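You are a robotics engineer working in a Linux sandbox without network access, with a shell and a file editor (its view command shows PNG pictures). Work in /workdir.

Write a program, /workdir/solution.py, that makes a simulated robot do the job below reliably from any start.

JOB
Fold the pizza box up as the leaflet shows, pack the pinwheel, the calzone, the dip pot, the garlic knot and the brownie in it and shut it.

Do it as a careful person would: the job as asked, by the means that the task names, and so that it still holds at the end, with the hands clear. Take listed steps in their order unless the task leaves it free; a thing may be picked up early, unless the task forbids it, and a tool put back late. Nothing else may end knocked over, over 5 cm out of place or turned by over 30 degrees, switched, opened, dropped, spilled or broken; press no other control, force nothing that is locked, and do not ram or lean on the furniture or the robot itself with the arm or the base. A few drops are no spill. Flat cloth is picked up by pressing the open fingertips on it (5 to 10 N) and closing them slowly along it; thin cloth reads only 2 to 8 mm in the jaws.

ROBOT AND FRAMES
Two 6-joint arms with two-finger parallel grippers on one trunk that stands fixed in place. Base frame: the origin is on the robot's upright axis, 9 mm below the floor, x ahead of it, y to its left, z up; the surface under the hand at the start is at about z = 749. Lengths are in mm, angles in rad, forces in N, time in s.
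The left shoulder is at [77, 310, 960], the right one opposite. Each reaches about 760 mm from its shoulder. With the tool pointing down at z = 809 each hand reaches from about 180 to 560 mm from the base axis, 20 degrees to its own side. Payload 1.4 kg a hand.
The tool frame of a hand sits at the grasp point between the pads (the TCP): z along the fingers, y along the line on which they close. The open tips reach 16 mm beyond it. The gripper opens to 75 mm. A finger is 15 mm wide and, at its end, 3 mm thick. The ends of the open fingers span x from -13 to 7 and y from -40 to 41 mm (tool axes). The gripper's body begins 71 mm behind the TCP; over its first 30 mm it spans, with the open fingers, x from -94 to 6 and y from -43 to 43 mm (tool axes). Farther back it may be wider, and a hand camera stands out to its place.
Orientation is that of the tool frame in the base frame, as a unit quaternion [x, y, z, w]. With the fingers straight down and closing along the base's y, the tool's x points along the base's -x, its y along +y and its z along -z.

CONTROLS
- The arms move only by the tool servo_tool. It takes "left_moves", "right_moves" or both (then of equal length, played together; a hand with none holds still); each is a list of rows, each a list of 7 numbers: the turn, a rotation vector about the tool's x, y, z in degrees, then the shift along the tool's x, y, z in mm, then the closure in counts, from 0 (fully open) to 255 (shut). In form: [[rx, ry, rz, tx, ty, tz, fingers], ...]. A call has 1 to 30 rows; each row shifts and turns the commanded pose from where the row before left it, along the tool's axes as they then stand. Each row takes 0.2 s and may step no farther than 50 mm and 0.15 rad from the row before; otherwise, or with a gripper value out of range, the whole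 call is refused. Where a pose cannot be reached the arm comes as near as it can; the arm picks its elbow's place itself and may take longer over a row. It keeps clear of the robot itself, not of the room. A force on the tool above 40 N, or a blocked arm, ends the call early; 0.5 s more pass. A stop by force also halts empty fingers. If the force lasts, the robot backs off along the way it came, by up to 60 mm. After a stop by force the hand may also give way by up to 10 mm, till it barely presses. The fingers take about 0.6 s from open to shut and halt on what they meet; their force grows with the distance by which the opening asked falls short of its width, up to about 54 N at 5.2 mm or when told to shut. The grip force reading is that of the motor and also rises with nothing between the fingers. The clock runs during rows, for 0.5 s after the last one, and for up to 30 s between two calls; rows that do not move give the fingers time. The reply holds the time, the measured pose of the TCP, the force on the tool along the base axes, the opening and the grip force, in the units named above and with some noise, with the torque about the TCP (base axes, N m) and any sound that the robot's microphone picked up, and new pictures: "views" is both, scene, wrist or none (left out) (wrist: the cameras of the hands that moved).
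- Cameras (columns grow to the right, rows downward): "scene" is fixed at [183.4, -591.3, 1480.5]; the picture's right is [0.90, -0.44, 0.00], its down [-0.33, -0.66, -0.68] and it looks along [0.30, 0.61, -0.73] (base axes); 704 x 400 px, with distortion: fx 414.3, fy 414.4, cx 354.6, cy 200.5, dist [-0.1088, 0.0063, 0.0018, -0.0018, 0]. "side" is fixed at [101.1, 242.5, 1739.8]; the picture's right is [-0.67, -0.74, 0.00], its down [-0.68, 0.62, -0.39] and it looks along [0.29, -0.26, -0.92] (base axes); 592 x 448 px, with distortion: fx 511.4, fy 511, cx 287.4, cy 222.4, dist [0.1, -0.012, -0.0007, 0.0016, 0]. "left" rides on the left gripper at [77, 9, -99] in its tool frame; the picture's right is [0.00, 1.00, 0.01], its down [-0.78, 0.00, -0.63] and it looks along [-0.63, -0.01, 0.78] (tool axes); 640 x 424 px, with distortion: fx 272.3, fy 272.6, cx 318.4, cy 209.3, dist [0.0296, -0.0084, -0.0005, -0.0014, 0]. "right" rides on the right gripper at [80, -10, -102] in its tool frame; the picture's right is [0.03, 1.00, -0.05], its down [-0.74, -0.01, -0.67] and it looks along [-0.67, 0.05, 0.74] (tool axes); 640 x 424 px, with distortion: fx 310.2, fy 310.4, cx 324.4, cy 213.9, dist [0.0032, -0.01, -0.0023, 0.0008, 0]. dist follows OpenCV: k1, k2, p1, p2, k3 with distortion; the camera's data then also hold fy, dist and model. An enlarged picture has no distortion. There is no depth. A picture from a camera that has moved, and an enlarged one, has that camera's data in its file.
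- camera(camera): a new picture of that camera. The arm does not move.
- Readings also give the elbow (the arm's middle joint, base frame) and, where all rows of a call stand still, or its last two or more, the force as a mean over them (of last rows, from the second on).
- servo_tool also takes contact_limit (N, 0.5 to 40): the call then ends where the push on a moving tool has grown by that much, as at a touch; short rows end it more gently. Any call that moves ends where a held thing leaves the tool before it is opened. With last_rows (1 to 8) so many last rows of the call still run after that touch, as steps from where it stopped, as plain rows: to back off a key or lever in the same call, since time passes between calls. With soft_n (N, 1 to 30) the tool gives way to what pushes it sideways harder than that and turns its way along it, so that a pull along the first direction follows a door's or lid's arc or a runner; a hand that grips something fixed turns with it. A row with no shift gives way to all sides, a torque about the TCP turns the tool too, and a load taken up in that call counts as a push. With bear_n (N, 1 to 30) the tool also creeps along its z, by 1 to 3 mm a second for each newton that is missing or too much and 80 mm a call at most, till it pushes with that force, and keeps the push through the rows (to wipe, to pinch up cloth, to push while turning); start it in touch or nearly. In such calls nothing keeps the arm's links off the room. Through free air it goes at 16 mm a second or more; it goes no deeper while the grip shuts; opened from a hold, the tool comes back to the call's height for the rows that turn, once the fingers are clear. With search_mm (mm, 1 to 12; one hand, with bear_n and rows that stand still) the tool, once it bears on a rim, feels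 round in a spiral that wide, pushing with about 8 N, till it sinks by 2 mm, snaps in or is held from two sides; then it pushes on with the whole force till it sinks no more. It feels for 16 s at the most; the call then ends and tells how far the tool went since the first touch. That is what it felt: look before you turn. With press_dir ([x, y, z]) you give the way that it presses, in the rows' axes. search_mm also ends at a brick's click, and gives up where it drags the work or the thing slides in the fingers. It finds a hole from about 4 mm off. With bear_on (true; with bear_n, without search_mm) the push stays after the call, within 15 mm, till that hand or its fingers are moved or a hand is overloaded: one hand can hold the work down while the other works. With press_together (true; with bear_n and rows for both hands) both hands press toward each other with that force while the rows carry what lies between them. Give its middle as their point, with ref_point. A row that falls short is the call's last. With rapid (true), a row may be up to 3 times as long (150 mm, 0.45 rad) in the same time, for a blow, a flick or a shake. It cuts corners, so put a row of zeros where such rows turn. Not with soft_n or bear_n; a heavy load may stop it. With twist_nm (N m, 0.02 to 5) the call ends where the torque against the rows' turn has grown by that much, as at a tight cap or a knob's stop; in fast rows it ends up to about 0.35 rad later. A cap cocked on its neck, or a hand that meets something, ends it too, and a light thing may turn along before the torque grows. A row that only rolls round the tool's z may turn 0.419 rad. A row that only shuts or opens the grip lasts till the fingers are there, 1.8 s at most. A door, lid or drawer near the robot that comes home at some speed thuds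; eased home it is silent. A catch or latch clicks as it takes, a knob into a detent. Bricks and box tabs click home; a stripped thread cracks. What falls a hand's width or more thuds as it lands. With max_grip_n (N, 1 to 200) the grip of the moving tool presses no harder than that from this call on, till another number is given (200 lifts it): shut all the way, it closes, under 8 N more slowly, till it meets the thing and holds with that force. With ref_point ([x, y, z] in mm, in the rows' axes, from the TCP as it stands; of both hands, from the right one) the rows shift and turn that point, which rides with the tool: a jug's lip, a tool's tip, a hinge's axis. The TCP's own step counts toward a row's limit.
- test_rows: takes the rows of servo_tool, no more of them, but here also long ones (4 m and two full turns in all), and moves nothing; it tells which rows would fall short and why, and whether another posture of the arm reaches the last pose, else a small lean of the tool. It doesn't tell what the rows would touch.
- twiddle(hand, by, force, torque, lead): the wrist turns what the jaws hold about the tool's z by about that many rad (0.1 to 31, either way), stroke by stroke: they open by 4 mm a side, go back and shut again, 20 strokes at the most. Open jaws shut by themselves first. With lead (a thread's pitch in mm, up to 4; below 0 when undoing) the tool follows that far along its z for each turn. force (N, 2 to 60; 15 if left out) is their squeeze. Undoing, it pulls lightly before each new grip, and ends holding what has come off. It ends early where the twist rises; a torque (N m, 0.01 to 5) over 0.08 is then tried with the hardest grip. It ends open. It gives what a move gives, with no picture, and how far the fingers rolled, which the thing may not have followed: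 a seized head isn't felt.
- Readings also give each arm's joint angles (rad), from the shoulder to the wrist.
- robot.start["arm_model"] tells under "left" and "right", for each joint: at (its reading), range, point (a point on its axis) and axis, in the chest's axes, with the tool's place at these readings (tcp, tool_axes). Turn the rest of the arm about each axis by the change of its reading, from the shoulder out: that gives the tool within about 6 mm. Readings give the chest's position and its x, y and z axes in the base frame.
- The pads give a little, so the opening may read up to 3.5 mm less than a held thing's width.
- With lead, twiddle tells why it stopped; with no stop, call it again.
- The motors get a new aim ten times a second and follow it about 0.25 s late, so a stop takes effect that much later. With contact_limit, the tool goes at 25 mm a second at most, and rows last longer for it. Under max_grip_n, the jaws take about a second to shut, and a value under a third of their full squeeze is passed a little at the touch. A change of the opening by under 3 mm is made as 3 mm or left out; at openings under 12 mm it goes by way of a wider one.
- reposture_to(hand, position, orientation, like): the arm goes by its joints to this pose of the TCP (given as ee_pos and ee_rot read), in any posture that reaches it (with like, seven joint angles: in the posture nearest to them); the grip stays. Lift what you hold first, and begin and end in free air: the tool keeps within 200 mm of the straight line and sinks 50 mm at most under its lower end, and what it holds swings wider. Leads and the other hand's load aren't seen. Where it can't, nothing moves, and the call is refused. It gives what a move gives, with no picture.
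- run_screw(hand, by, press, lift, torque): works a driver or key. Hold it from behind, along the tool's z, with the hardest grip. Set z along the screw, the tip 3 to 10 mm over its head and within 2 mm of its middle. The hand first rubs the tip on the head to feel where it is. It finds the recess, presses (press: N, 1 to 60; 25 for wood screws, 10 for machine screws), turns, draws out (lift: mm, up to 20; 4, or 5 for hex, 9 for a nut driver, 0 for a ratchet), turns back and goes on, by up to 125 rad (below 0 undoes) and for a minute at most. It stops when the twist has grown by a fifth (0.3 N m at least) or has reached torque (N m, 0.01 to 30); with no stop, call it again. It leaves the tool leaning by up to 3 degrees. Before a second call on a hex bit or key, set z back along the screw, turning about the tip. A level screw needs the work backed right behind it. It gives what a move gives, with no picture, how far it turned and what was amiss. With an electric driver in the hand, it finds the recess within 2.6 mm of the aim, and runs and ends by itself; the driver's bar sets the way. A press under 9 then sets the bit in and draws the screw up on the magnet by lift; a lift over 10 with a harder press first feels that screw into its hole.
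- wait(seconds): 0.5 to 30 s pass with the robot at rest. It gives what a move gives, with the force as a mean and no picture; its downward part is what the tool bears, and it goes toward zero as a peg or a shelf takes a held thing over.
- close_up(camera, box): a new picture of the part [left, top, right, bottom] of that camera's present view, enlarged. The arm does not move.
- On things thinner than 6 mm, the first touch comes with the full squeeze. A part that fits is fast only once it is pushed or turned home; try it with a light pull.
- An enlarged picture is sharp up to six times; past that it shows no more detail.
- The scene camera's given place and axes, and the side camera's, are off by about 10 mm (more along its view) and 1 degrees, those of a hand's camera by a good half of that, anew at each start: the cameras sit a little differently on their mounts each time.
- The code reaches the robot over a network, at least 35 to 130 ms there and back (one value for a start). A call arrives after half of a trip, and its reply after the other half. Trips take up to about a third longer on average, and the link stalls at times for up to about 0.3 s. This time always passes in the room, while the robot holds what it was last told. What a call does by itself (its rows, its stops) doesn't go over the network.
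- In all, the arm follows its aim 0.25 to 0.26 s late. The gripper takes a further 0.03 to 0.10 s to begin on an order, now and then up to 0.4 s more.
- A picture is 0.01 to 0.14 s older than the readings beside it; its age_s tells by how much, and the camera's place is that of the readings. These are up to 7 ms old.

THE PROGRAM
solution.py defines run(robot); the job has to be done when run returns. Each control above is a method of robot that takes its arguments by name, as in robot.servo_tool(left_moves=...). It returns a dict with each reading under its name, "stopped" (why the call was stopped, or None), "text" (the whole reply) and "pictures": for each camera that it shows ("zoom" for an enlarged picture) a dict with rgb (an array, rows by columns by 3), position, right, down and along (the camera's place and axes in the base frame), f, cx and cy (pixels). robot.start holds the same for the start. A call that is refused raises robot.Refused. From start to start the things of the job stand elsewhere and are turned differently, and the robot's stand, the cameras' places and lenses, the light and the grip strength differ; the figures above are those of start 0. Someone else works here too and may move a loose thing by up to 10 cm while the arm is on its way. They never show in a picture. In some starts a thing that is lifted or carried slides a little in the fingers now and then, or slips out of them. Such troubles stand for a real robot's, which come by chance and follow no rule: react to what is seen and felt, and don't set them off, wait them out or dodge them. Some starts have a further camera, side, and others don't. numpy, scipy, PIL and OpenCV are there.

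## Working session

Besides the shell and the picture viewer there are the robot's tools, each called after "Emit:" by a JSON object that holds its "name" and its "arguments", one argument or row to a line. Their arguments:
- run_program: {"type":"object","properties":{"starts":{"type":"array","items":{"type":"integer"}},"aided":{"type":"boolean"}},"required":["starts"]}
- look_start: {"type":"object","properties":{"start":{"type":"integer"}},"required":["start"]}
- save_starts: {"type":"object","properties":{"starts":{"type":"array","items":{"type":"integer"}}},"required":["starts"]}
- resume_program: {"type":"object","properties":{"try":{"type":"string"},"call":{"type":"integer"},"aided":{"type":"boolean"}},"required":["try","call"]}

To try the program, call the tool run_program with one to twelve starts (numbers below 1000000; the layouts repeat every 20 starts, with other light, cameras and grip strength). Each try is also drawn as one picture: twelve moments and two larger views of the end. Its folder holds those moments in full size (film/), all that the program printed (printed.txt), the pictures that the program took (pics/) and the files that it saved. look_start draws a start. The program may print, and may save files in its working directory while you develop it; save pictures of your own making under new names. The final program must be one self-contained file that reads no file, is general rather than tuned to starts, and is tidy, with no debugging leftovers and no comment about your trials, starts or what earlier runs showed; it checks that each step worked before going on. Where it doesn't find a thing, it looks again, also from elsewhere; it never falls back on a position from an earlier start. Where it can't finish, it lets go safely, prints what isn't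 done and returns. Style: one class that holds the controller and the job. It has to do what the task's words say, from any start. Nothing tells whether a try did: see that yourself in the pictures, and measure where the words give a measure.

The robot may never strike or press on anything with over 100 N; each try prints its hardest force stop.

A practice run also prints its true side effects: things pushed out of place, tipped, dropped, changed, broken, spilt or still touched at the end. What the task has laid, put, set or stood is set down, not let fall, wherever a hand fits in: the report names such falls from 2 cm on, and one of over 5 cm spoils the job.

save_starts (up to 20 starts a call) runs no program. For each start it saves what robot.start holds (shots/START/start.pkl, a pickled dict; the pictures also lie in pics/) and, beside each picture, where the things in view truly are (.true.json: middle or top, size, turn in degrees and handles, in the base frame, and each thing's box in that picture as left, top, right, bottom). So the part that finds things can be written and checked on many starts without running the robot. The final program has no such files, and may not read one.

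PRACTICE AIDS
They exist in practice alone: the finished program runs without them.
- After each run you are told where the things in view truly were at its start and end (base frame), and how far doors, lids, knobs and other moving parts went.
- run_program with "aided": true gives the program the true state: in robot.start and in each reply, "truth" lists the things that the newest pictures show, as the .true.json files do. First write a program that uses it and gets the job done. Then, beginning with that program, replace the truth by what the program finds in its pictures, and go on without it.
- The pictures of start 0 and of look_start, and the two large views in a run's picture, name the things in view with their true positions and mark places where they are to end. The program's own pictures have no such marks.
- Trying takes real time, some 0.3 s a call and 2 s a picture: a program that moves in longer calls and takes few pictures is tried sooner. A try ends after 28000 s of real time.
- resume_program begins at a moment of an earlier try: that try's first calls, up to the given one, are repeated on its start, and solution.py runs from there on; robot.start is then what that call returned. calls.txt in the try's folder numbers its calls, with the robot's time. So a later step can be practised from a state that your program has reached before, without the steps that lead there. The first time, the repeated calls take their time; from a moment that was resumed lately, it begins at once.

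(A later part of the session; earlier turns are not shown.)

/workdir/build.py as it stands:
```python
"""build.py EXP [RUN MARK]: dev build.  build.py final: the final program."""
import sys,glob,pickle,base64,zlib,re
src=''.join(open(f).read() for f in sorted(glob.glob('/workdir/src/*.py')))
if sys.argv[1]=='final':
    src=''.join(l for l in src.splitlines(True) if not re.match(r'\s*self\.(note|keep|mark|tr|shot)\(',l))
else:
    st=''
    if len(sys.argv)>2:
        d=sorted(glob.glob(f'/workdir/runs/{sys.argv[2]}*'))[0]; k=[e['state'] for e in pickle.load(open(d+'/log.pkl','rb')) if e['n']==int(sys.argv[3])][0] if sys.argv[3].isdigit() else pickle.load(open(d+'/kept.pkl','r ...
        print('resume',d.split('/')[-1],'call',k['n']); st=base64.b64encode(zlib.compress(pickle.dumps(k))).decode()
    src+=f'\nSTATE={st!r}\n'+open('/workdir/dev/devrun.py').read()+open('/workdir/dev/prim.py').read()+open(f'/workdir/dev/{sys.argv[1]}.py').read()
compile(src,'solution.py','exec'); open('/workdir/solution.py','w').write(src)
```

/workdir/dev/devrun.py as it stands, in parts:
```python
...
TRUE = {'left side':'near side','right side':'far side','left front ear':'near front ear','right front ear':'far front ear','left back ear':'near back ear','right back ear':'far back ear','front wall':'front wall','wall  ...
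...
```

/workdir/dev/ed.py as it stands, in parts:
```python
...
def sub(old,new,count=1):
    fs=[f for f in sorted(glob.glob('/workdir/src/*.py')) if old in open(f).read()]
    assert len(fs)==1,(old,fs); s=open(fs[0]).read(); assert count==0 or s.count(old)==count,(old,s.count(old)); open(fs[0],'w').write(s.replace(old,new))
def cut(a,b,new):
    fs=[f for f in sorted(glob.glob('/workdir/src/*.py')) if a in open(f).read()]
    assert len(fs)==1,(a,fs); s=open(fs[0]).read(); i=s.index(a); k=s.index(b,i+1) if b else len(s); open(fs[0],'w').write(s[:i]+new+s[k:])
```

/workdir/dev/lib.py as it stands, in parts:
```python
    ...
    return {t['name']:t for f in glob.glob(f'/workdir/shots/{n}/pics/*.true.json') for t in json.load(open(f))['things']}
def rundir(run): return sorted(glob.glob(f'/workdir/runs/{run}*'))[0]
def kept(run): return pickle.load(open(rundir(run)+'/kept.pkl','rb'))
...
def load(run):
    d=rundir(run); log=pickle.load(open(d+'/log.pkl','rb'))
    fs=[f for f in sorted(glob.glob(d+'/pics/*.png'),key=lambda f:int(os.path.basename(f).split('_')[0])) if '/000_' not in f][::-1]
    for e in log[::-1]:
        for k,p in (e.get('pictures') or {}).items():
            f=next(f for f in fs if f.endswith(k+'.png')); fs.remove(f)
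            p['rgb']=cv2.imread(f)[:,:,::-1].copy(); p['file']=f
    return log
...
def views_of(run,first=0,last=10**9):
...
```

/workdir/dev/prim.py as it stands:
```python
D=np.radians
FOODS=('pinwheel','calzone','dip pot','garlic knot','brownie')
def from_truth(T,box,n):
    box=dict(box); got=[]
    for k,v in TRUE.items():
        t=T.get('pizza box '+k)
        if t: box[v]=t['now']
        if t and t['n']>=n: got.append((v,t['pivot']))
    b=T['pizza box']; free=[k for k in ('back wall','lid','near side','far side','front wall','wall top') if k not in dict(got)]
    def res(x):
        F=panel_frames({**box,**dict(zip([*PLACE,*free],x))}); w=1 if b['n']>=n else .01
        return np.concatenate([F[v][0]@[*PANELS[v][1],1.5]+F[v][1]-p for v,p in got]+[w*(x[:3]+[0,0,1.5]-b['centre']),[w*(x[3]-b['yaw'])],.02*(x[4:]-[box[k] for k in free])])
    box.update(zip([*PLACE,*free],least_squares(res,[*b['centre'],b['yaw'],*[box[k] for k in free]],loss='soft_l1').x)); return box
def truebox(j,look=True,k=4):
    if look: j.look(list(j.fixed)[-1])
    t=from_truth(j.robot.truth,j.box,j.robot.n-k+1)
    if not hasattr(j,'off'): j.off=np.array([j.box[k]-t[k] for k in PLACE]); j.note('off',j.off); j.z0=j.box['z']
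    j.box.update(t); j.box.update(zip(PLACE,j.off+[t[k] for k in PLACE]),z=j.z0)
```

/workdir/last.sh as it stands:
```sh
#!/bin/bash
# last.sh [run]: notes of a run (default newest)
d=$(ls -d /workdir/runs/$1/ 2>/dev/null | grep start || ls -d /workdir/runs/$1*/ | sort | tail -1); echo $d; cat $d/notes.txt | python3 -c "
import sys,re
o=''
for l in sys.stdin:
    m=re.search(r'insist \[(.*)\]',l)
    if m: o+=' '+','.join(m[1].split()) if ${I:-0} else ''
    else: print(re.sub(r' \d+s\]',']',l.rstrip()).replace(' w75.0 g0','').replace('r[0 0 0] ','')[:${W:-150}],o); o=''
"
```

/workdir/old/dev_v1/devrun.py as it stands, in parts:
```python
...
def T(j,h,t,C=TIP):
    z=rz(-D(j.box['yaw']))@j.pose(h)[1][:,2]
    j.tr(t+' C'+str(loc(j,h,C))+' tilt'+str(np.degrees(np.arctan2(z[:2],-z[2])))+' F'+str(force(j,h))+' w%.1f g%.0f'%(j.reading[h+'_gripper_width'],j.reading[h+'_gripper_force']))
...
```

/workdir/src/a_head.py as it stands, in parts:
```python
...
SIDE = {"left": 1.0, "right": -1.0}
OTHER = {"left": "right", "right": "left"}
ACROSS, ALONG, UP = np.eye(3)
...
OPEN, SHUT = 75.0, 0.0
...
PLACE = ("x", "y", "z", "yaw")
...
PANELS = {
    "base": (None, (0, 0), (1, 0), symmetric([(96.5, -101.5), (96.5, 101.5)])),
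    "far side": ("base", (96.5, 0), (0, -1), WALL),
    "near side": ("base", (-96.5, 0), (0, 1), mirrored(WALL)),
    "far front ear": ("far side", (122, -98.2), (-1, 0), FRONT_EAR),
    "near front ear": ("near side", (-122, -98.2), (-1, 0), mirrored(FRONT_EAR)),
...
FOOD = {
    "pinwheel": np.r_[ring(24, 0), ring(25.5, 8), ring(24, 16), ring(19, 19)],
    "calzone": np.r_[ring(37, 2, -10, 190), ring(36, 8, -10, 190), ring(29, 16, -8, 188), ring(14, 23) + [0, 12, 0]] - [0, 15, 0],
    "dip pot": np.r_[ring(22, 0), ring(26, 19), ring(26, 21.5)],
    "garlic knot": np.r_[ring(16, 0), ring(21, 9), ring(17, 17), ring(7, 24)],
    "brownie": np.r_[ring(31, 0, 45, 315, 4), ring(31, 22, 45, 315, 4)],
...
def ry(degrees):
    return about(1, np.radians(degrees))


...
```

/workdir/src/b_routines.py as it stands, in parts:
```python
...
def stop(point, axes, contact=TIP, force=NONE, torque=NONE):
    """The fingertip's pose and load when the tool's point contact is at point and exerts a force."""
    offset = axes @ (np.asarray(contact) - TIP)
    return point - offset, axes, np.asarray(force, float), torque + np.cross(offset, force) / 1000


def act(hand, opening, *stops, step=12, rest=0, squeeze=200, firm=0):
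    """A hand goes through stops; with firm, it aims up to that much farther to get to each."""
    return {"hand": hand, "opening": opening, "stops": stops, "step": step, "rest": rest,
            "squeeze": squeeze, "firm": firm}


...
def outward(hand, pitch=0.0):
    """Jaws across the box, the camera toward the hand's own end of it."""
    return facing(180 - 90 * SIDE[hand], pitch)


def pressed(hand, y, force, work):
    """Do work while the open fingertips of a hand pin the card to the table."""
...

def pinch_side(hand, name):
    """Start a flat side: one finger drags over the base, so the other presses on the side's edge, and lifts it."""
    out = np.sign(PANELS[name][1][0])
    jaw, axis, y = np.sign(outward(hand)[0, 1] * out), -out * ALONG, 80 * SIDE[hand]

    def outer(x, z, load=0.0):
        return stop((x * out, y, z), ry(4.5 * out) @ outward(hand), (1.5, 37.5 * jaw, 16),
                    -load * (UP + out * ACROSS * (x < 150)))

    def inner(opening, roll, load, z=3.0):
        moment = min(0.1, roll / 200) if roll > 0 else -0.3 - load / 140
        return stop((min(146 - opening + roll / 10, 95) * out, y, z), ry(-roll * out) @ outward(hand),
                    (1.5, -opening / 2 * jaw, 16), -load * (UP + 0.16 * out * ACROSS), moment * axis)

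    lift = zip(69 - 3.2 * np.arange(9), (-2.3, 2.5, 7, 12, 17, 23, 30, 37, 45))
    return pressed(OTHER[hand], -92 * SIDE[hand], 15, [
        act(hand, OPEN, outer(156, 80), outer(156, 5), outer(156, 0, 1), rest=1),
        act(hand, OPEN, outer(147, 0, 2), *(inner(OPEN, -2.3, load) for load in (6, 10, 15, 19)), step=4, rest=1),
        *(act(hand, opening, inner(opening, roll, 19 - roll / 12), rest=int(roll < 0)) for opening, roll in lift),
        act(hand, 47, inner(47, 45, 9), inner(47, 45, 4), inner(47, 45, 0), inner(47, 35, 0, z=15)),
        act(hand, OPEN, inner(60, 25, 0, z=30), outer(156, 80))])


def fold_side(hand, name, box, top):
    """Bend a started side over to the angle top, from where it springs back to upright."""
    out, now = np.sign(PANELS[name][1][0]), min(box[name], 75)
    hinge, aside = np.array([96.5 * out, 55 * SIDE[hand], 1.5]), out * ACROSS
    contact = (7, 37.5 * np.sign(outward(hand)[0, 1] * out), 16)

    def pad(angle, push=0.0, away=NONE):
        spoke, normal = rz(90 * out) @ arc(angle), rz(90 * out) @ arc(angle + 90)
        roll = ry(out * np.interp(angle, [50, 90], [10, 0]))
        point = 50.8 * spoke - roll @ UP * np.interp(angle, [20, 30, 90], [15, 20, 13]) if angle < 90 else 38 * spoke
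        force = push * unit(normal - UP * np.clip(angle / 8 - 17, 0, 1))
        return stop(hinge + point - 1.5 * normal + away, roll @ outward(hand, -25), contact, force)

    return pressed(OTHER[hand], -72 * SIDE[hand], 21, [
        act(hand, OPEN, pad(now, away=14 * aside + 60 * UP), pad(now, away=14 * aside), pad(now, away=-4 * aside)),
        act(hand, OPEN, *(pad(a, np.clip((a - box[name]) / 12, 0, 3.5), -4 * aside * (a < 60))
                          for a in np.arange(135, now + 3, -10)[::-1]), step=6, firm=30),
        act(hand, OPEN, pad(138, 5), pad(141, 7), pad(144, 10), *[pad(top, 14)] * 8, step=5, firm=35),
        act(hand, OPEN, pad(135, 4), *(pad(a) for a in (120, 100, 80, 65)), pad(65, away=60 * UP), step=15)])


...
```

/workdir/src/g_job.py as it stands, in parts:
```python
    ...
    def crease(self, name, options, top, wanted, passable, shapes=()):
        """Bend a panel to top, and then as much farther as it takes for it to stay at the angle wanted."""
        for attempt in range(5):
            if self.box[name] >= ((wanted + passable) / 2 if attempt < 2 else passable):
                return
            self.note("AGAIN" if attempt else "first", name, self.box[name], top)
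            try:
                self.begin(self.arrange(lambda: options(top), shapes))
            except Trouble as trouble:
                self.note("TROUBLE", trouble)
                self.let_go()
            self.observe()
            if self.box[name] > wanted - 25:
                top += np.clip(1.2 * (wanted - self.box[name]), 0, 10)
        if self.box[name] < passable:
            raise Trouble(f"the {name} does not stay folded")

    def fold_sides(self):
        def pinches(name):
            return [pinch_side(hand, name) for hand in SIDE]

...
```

```bash
cd /workdir && W=100 ./last.sh 060_start3 | sed -n 10,62p; cat dev/pin.py; python3 dev/pin.py 059 | head -70
```

```text
[99] first far side 0.00 0 
[99] margins [10.8, 13.2] 
[106] L [0 91 7] e[0 3 0] r[1 0 0] w74.9 g0 | X=312 Y=-59 YAW=7 
[108] R [115 -83 5] e[-3 -3 1] r[0 1 0] w74.9 g0 | 
[110] R [113 -85 4] e[4 -5 2] r[0 -1 0] w74.6 g0 | 
[112] R [115 -84 5] e[4 -4 2] r[-1 0 0] w69.2 g2 | 
[114] R [114 -84 7] e[1 -4 1] r[0 0 -1] w68.1 g11 | fs=6 
[116] R [114 -84 9] e[-1 -4 1] r[0 1 -1] w65.0 g11 | fs=11 
[118] R [115 -84 11] e[-1 -4 1] w58.5 g0 | fs=0 
[120] R [113 -85 13] e[-6 -5 1] r[0 1 0] w55.1 g0 | 
[122] R [110 -85 15] e[-9 -5 0] r[0 2 0] w51.2 g0 | 
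[124] R [108 -86 18] e[-8 -6 2] r[-1 2 0] w51.2 g0 | 
[126] R [104 -88 19] e[-9 -8 1] r[-2 2 -1] w45.0 g0 | 
[128] R [101 -88 21] e[-9 -8 2] r[-3 1 -1] w44.7 g0 | 
[130] R [130 -74 42] e[17 6 13] r[1 -4 0] w47.8 g0 | 
[132] R [125 -79 85] e[6 1 1] r[0 -2 0] w74.9 g0 | 
[134] L [4 84 96] e[4 -4 2] r[-1 -1 0] w74.9 g0 | Y=-61 
[140] seen | 
[140] AGAIN far side 0.00 10.0 
[140] margins [10.9, 13.7] 
[147] L [1 91 7] e[1 3 0] r[1 0 0] w74.9 g0 | 
[149] R [116 -82 5] e[-3 -2 1] r[0 1 0] w74.6 g0 | 
[151] R [114 -82 4] e[5 -2 2] r[0 -1 0] w74.4 g0 | 
[153] R [115 -82 5] e[4 -2 2] w69.9 g4 | 
[155] R [115 -82 7] e[1 -2 1] w68.1 g10 | fs=7 
[157] R [115 -83 9] e[0 -3 1] w64.7 g8 | fs=12 
[159] R [116 -82 11] e[-1 -2 1] w59.3 g0 | fs=0 
[161] R [113 -83 13] e[-5 -3 1] r[0 1 0] w55.6 g0 | 
[163] R [110 -83 15] e[-9 -3 0] r[0 2 0] w52.0 g0 | 
[165] R [107 -84 17] e[-9 -4 1] r[-1 2 0] w48.1 g0 | 
[167] R [105 -86 20] e[-8 -6 2] r[-2 1 0] w47.8 g0 | 
[169] R [101 -85 21] e[-9 -5 2] r[-3 1 -1] w42.4 g0 | 
[171] R [131 -75 42] e[17 5 13] r[1 -4 0] w47.3 g0 | 
[173] R [131 -77 84] e[12 3 0] r[1 -3 0] w74.9 g0 | 
[175] L [4 84 95] e[4 -4 1] r[-1 -1 0] w74.9 g0 | 
[181] seen | 
[181] AGAIN far side 0.00 20.0 
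[181] margins [11.1, 13.4] 
[188] L [-1 89 7] e[-1 1 0] w74.9 g0 | 
[190] R [116 -81 4] e[-3 -1 1] r[0 1 0] w74.9 g0 | 
[192] R [113 -82 4] e[5 -2 2] r[0 -1 0] w74.6 g0 | 
[194] R [116 -82 5] e[5 -2 3] r[-1 0 0] w68.9 g0 | 
[196] R [115 -82 7] e[2 -2 2] r[1 0 0] w67.6 g9 | fs=6 
[198] R [115 -82 9] e[0 -2 1] w64.7 g11 | fs=12 
[200] R [116 -82 11] e[-1 -2 1] w59.0 g0 | fs=0 
[202] R [113 -83 13] e[-5 -3 1] r[0 1 0] w55.6 g0 | 
[204] R [110 -83 15] e[-9 -3 0] r[0 2 0] w52.0 g0 | 
[206] R [107 -83 17] e[-9 -3 0] r[-1 2 0] w48.1 g0 | 
[208] R [106 -86 19] e[-7 -6 1] r[-2 2 0] w47.6 g0 | 
[210] R [101 -85 21] e[-8 -5 2] r[-2 1 0] w42.4 g0 | 
[212] R [131 -73 43] e[17 7 14] r[1 -4 0] w47.3 g0 | 
[214] R [131 -76 85] e[12 4 1] r[1 -3 0] w74.9 g0 | 
[216] L [3 84 95] e[3 -4 1] r[-1 -1 0] w74.9 g0 | 
import sys,re,glob
for d in sorted(glob.glob(f'/workdir/runs/{sys.argv[1]}*')):
    o=[]; L=open(d+'/notes.txt').read().split('\n')
    for i,l in enumerate(L):
        if 'ear' in l.split(): break
        m=re.match(r'\[(\d+) \d+s\] ([LR]) w([\d.]+) g(-?\d+)',l)
        if m and float(m[3])>12:
            n=re.search(r'w([\d.]+) g(-?\d+) \| (.*)',L[i+1]); k=re.search(r'\| (.*)',L[i+2])
            o.append('%s%s w%.0f g%s>'%(m[2],m[1],float(m[3]),m[4])+('w%.0f g%s %s>%s'%(float(n[1]),n[2],n[3][:6].strip(),k[1][:6].strip() if k else 'STOP') if n else 'STOP'))
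        if 'TROUBLE' in l: o.append('T'+l[1:4])
    print(d[-7:],' ; '.join(o))
start10 R112 w58 g16>STOP ; R122 w57 g17>STOP ; R147 w57 g16>STOP ; R157 w57 g17>w19 g0 ns=2>X=439 ; R182 w57 g16>w31 g0 ns=8>STOP ; R192 w54 g17>w46 g17 ns=55>STOP ; T196 ; T249 ; R358 w69 g17>w53 g0 fs=4>STOP ; R368 w68 g17>w32 g0 fs=13>STOP ; R393 w48 g17>w34 g15 fs=64>fs=29
start11 R112 w64 g16>w52 g0 fs=15>fs=11 ; R122 w63 g16>w45 g7 fs=59>fs=28 ; R235 w62 g16>w56 g8 ns=33>ns=11 ; R245 w60 g16>w45 g14 ns=60>ns=28
start12 L112 w66 g17>w59 g5 fs=33>fs=11 ; L122 w61 g17>STOP ; T124 ; L153 w59 g16>w41 g12 fs=61>fs=27 ; L299 w67 g16>w61 g8 ns=36>ns=12 ; L309 w63 g16>w49 g5 ns=64>ns=29
start13 L114 w60 g19>w0 g0 ns=8 X>STOP ; L124 w58 g18>w46 g19 ns=55>ns=23 ; L296 w65 g20>w47 g0 fs=7>STOP ; L306 w60 g20>w44 g17 fs=54>fs=23
start15 R112 w64 g16>STOP ; T114 ; R145 w64 g17>w46 g18 fs=55>fs=24 ; L260 w60 g17>w55 g5 ns=31>ns=10 ; L270 w58 g16>w46 g16 ns=58>ns=26
start19 R156 w67 g18>w37 g0 fs=2>STOP ; R166 w68 g19>STOP ; T168 ; R197 w47 g20>w38 g12 fs=35>fs=12 ; R207 w47 g19>w32 g16 fs=66>fs=31 ; R383 w53 g18>STOP ; R393 w54 g18>w16 g0 ns=4>STOP ; R418 w53 g18>w47 g18 ns=30>ns=9 ; R428 w52 g18>w46 g18 ns=56>ns=24
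_start3 L114 w64 g19>w46 g0 fs=3>STOP ; L124 w64 g19>w43 g12 fs=46>fs=18 ; L149 w46 g17>w37 g10 fs=70>fs=33 ; R264 w56 g17>STOP ; R274 w57 g19>w14 g0 ns=4 X>STOP ; R301 w58 g19>w30 g0 ns=7 X>STOP ; R311 w55 g18>w46 g18 ns=54>ns=22
_start6 R114 w66 g19>w44 g0 fs=7>STOP ; R124 w64 g19>w39 g15 fs=54>fs=24 ; R241 w62 g19>STOP ; T243 ; R272 w54 g19>w0 g32 ns=6>X=383 ; R282 w56 g20>STOP ; R307 w60 g19>STOP ; T309 ; R340 w60 g19>w43 g16 ns=57>ns=25
```

```bash
cd /workdir && cat dev/ed.py; cat > /tmp/e.py <<'EOF'
exec(open('/workdir/dev/ed.py').read())
cut('def pinch_side(hand, name):','def fold_side(','''def pinch_side(hand, name, box):
    """Start a flat side: one finger pins the base while the other presses on the side's edge and lifts it.

    The pad has little hold on an edge that lies on the table, so a first small pinch makes room for a second.
    """
    out = np.sign(PANELS[name][1][0])
    jaw, axis, y = np.sign(outward(hand)[0, 1] * out), -out * ALONG, 80 * SIDE[hand]

    def outer(z, load=0.0):
        return stop((157 * out, y, z), ry(4 * out) @ outward(hand), (1.5, 37.5 * jaw, 16), -load * UP)

    def inner(roll, load, moment=0.0, z=3.0):
        return stop((79.3 * out, y, z), ry(-roll * out) @ outward(hand), (1.5, (-33.5 if roll > 0 else -37.5) * jaw, 16),
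                    -load * (UP + 0.15 * out * ACROSS), moment * axis)

    def pinch(top, opening):
        lift = (inner(roll, 20 - roll / 15, min(0.1, roll / 200)) for roll in np.arange(2.5, top + 1, 4.5))
        return [act(hand, OPEN, outer(70), outer(5), outer(0, 1), rest=1),
                act(hand, OPEN, *(inner(-2.3, load, -0.3 - load / 140) for load in (5, 9, 15, 20)), step=3, rest=1),
                act(hand, opening, rest=4, squeeze=20), act(hand, opening, *lift, squeeze=20),
                act(hand, opening, inner(top, 10), inner(top, 4), inner(top, 0), inner(top, 0, z=9), squeeze=3),
                act(hand, OPEN, inner(top / 2, 0, z=45), outer(70))]

    return pressed(OTHER[hand], -92 * SIDE[hand], 18, pinch(25, 42) * int(box[name] < 6) + pinch(43, 28))


''')
sub('return [pinch_side(hand, name) for hand in SIDE]','return [pinch_side(hand, name, self.box) for hand in SIDE]')
sub('for attempt in range(5):','for attempt in range(7):')
EOF
python3 /tmp/e.py; python3 build.py x7; cat mont.py; ls runs/059_start3/pics | wc -l; ls runs/059_start3/pics | grep png | tr '\n' ' ' | sed 's/.png//g' | cut -c1-3000
```

```text
import glob
def sub(old,new,count=1):
    fs=[f for f in sorted(glob.glob('/workdir/src/*.py')) if old in open(f).read()]
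    assert len(fs)==1,(old,fs); s=open(fs[0]).read(); assert count==0 or s.count(old)==count,(old,s.count(old)); open(fs[0],'w').write(s.replace(old,new))
def cut(a,b,new):
    fs=[f for f in sorted(glob.glob('/workdir/src/*.py')) if a in open(f).read()]
    assert len(fs)==1,(a,fs); s=open(fs[0]).read(); i=s.index(a); k=s.index(b,i+1) if b else len(s); open(fs[0],'w').write(s[:i]+new+s[k:])
import sys
from PIL import Image, ImageDraw
def mont(files,out,cols=2,scale=1.0):
    ims=[Image.open(f).convert('RGB') for f in files]
    ims=[i.resize((int(i.width*scale),int(i.height*scale)),Image.LANCZOS) for i in ims]
    w=max(i.width for i in ims);h=max(i.height for i in ims)
    rows=(len(ims)+cols-1)//cols
    M=Image.new('RGB',(w*cols,h*rows))
    for k,i in enumerate(ims):
        ImageDraw.Draw(i).text((3,3),'/'.join(files[k].split('/')[-3:]),fill=(255,0,0))
        M.paste(i,((k%cols)*w,(k//cols)*h))
    M.save(out)
if __name__=='__main__':
    mont(sys.argv[4:],sys.argv[1],int(sys.argv[2]),float(sys.argv[3]))
566
000_left 000_right 000_scene 000_side 003_scene 004_zoom 005_side 006_zoom 007_left 011_left 015_left 018_left 022_left 025_left 029_left 033_left 036_left 040_left 044_left 047_left 051_left 057_right 061_right 064_right 068_right 071_right 077_right 081_right 084_right 088_right 092_right 095_right 099_right 1003_left 1004_right 1005_zoom 1006_zoom 1011_left 1012_right 1013_scene 102_right 1038_left 1039_right 1040_zoom 1041_zoom 1044_left 1045_right 1046_scene 1065_left 1066_right 1067_zoom 1068_zoom 1071_left 1072_right 1073_scene 108_side 1098_left 1099_right 109_scene 1100_zoom 1101_zoom 1104_left 1105_right 1106_scene 110_side 1127_left 1128_right 1129_zoom 1130_zoom 1133_left 1134_right 1135_scene 113_left 114_right 115_zoom 1160_left 1161_right 1162_zoom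 1163_zoom 1168_left 1169_right 116_zoom 1170_zoom 1171_zoom 1178_left 1179_right 1181_zoom 1182_zoom 1187_right 1196_right 1211_left 1212_right 1213_scene 1228_right 1233_right 123_left 1242_right 124_right 1257_left 1258_right 1259_scene 125_scene 1274_right 1279_right 1288_right 1303_left 1304_right 1305_scene 1320_right 1325_right 1334_right 1349_left 1350_right 1351_scene 1366_right 1371_right 1380_right 1397_left 1398_right 1399_scene 1414_right 1417_left 1418_right 1419_zoom 1420_zoom 1425_left 1426_right 1427_zoom 1428_zoom 1431_left 1432_right 1433_scene 1452_left 1453_right 1454_zoom 1455_zoom 1458_left 1459_right 1460_scene 1515_left 1516_right 1517_zoom 1518_zoom 155_left 156_right 157_zoom 158_zoom 162_left 163_right 164_scene 183_left 184_right 185_zoom 186_zoom 189_left 190_right 191_scene 247_left 248_right 249_zoom 250_zoom 254_left 255_right 256_scene 278_left 279_right 280_zoom 281_zoom 284_left 285_right 286_scene 317_left 318_right 319_zoom 320_zoom 323_left 324_right 325_scene 354_left 355_right 356_zoom 357_zoom 360_left 361_right 362_scene 381_left 382_right 383_zoom 384_zoom 388_left 389_right 390_scene 445_left 446_right 447_zoom 448_zoom 451_left 452_right 453_scene 472_left 473_right 474_zoom 475_zoom 478_left 479_right 480_scene 530_left 531_right 532_zoom 533_zoom 536_left 537_right 538_scene 588_left 589_right 590_zoom 591_zoom 594_left 595_right 596_scene 615_left 616_right 617_zoom 618_zoom 621_left 622_right 623_scene 673_left 674_right 675_zoom 676_zoom 679_left 680_right 681_scene 731_left 732_right 733_zoom 734_zoom 737_left 738_right 739_scene 758_left 759_right 760_zoom 761_zoom 764_left 765_right 766_scene 815_left 816_right 817_zoom 818_zoom 824_left 825_right 826_scene 853_left 854_right 855_zoom 856_zoom 864_left 865_right 866_scene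 911_left 912_right 913_zoom 914_zoom 918_left 919_right 920_scene 939_left 940_right 941_zoom 942_zoom 945_left 946_right 947_scene 976_left 977_right 978_zoom 979_zoom 982_left 983_right 984_scene 
```

```bash
cd /workdir && P=runs/059_start3/pics; python3 mont.py /tmp/m.png 3 0.9 $P/588_left.png $P/589_right.png $P/590_zoom.png $P/853_left.png $P/854_right.png $P/855_zoom.png $P/1160_left.png $P/1161_right.png $P/1162_zoom.png; python3 -c "
from PIL import Image
for n in '590 591 855 1162'.split(): print(Image.open('/workdir/runs/059_start3/pics/%s_zoom.png'%n).size)"
```

```text
(704, 397)
(592, 450)
(704, 397)
(704, 397)
```

View /tmp/m.png

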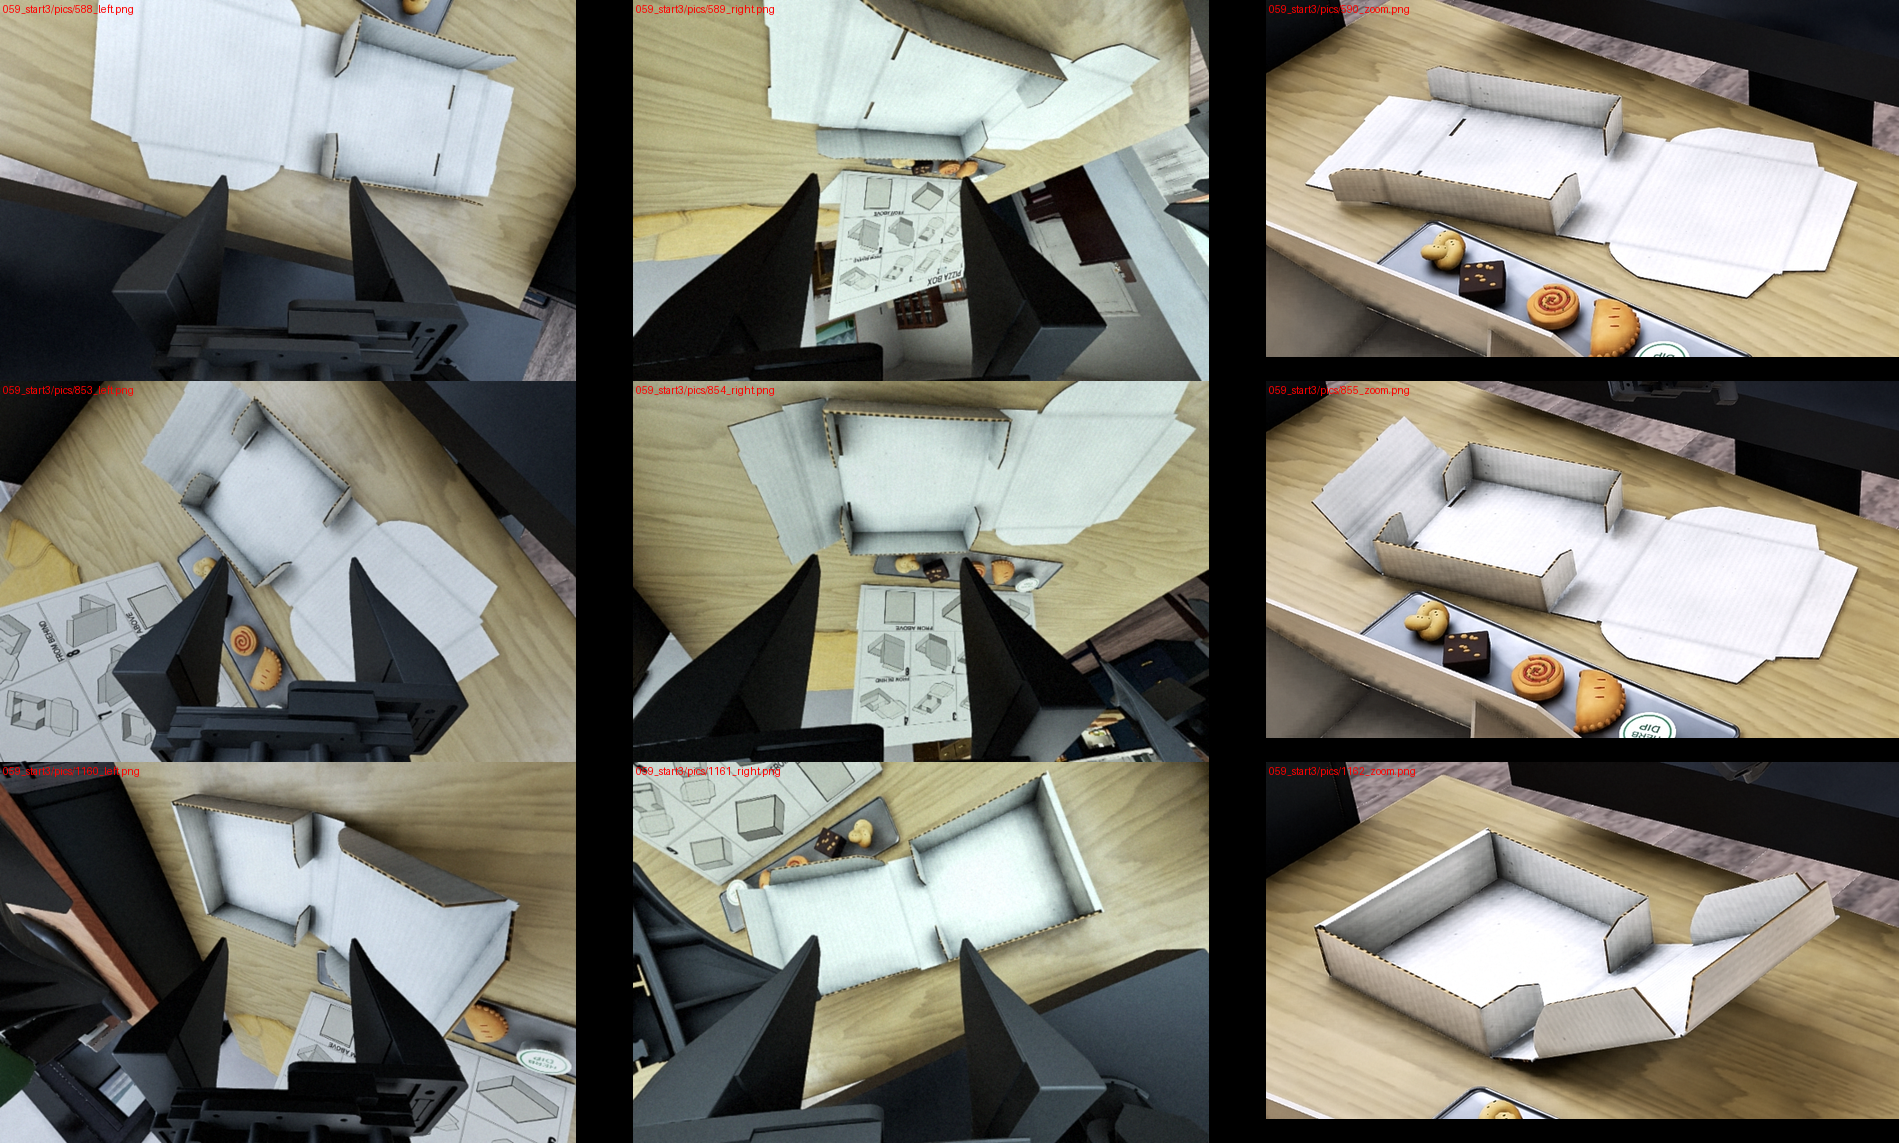

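```bash
cd /workdir && cat > dev/mkset.py <<'EOF'
"""mkset.py RUN...: groups of views with prior and true box -> /workdir/sets/RUN.pkl"""
exec(open('/workdir/dev/lib.py').read())
src=open('/workdir/dev/devrun.py').read(); exec([l for l in src.split('\n') if l.startswith('TRUE')][0]); exec(open('/workdir/dev/prim.py').read())
os.makedirs('/workdir/sets',exist_ok=True)
for d in sorted(x for a in sys.argv[1:] for x in glob.glob(f'/workdir/runs/{a}*')):
    run=os.path.basename(d); K=kept(run)
    if 'mark cal' not in K: continue
    cal=K['mark cal']; V=views_of(run+'/',cal['n']) if 0 else views_of(run,cal['n']); log=pickle.load(open(d+'/log.pkl','rb'))
    groups=[]
    for v in V:
        if groups and v['n']==groups[-1][-1]['n']+1 and v['name'] not in [w['name'] for w in groups[-1]]: groups[-1].append(v)
        else: groups.append([v])
    out=[]; T={}; i=0; last=dict(cal['box'])
    for g in groups:
        while i<len(log) and log[i]['n']<=g[-1]['n']:
            for t in log[i].get('truth') or []: T[t['name']]={**t,'n':log[i]['n']}
            i+=1
        j=g[0]['job']; t=from_truth(T,last,g[0]['n']); off=cal['off']; last=dict(t)
        t.update(zip(PLACE,off+[t[k] for k in PLACE]))
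        food={k:np.array([*(np.array(T[k]['centre'][:2])+off[:2]),T[k]['foot_top_z'][0]+off[2],T[k]['yaw'],T[k]['size'][1]/np.ptp(FOOD[k][:,1])]) for k in FOOD if k in T}
        fresh=[v for k,v in TRUE.items() if T.get('pizza box '+k,{'n':0})['n']>=g[0]['n']]+[k for k in food if T[k]['n']>=g[0]['n']]
        vs=[{**{k:x for k,x in v.items() if k not in('job','truth','rgb')},'png':cv2.imencode('.png',v['rgb'])[1]} for v in g]
        out.append(dict(run=run,n=g[0]['n'],views=vs,state=j.__dict__ and {k:x for k,x in j.__dict__.items() if k!='robot'},true=t,food=food,fresh=fresh,raw={k:dict(x) for k,x in T.items() if k in FOOD or k=='pizza box'}))
    pickle.dump(out,open(f'/workdir/sets/{run}.pkl','wb')); print(run,len(out),np.bincount([len(o['views']) for o in out]))
EOF
sed -i "s|def rundir(run): return sorted(glob.glob(f'/workdir/runs/{run}\*'))\[0\]|def rundir(run): return sorted(glob.glob(f'/workdir/runs/{run}*'))[0]|" dev/lib.py; df -h /workdir | tail -1; time python3 dev/mkset.py 059; du -sh sets; P=runs/059_start3/pics; Q=runs/059_start11/pics; ls $Q | grep png | sort -n | tail -4;  ls runs/059_start13/pics | grep png | sort -n | tail -11
```

```text
/dev/vda        252G  3.9G   78G   5% /
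059_start10 55 [ 0  6  0 24 25]
059_start11 75 [ 0 16  0 30 29]
059_start12 33 [ 0  1  0 16 16]
059_start13 74 [ 0 17  0 28 29]
059_start15 29 [ 0  1  0 14 14]
059_start19 83 [ 0 17  0 33 33]
059_start3 81 [ 0 16  0 33 32]
059_start6 25 [ 0  1  0 12 12]
571M	sets
1437_left.png
1438_right.png
1439_zoom.png
1440_zoom.png
1342_left.png
1343_right.png
1344_zoom.png
1345_zoom.png
1348_left.png
1349_right.png
1350_scene.png
1403_left.png
1404_right.png
1405_zoom.png
1406_zoom.png
real	0m53.429s
user	0m44.593s
sys	0m2.634s
```

```bash
cd /workdir && P=runs/059_start3/pics; Q=runs/059_start11/pics; R=runs/059_start13/pics; python3 mont.py /tmp/m.png 3 0.8 $Q/1437_left.png $Q/1438_right.png $Q/1439_zoom.png $R/1342_left.png $R/1343_right.png $R/1344_zoom.png $R/1348_left.png $R/1349_right.png $R/1350_scene.png
```

```text
(no output)
```

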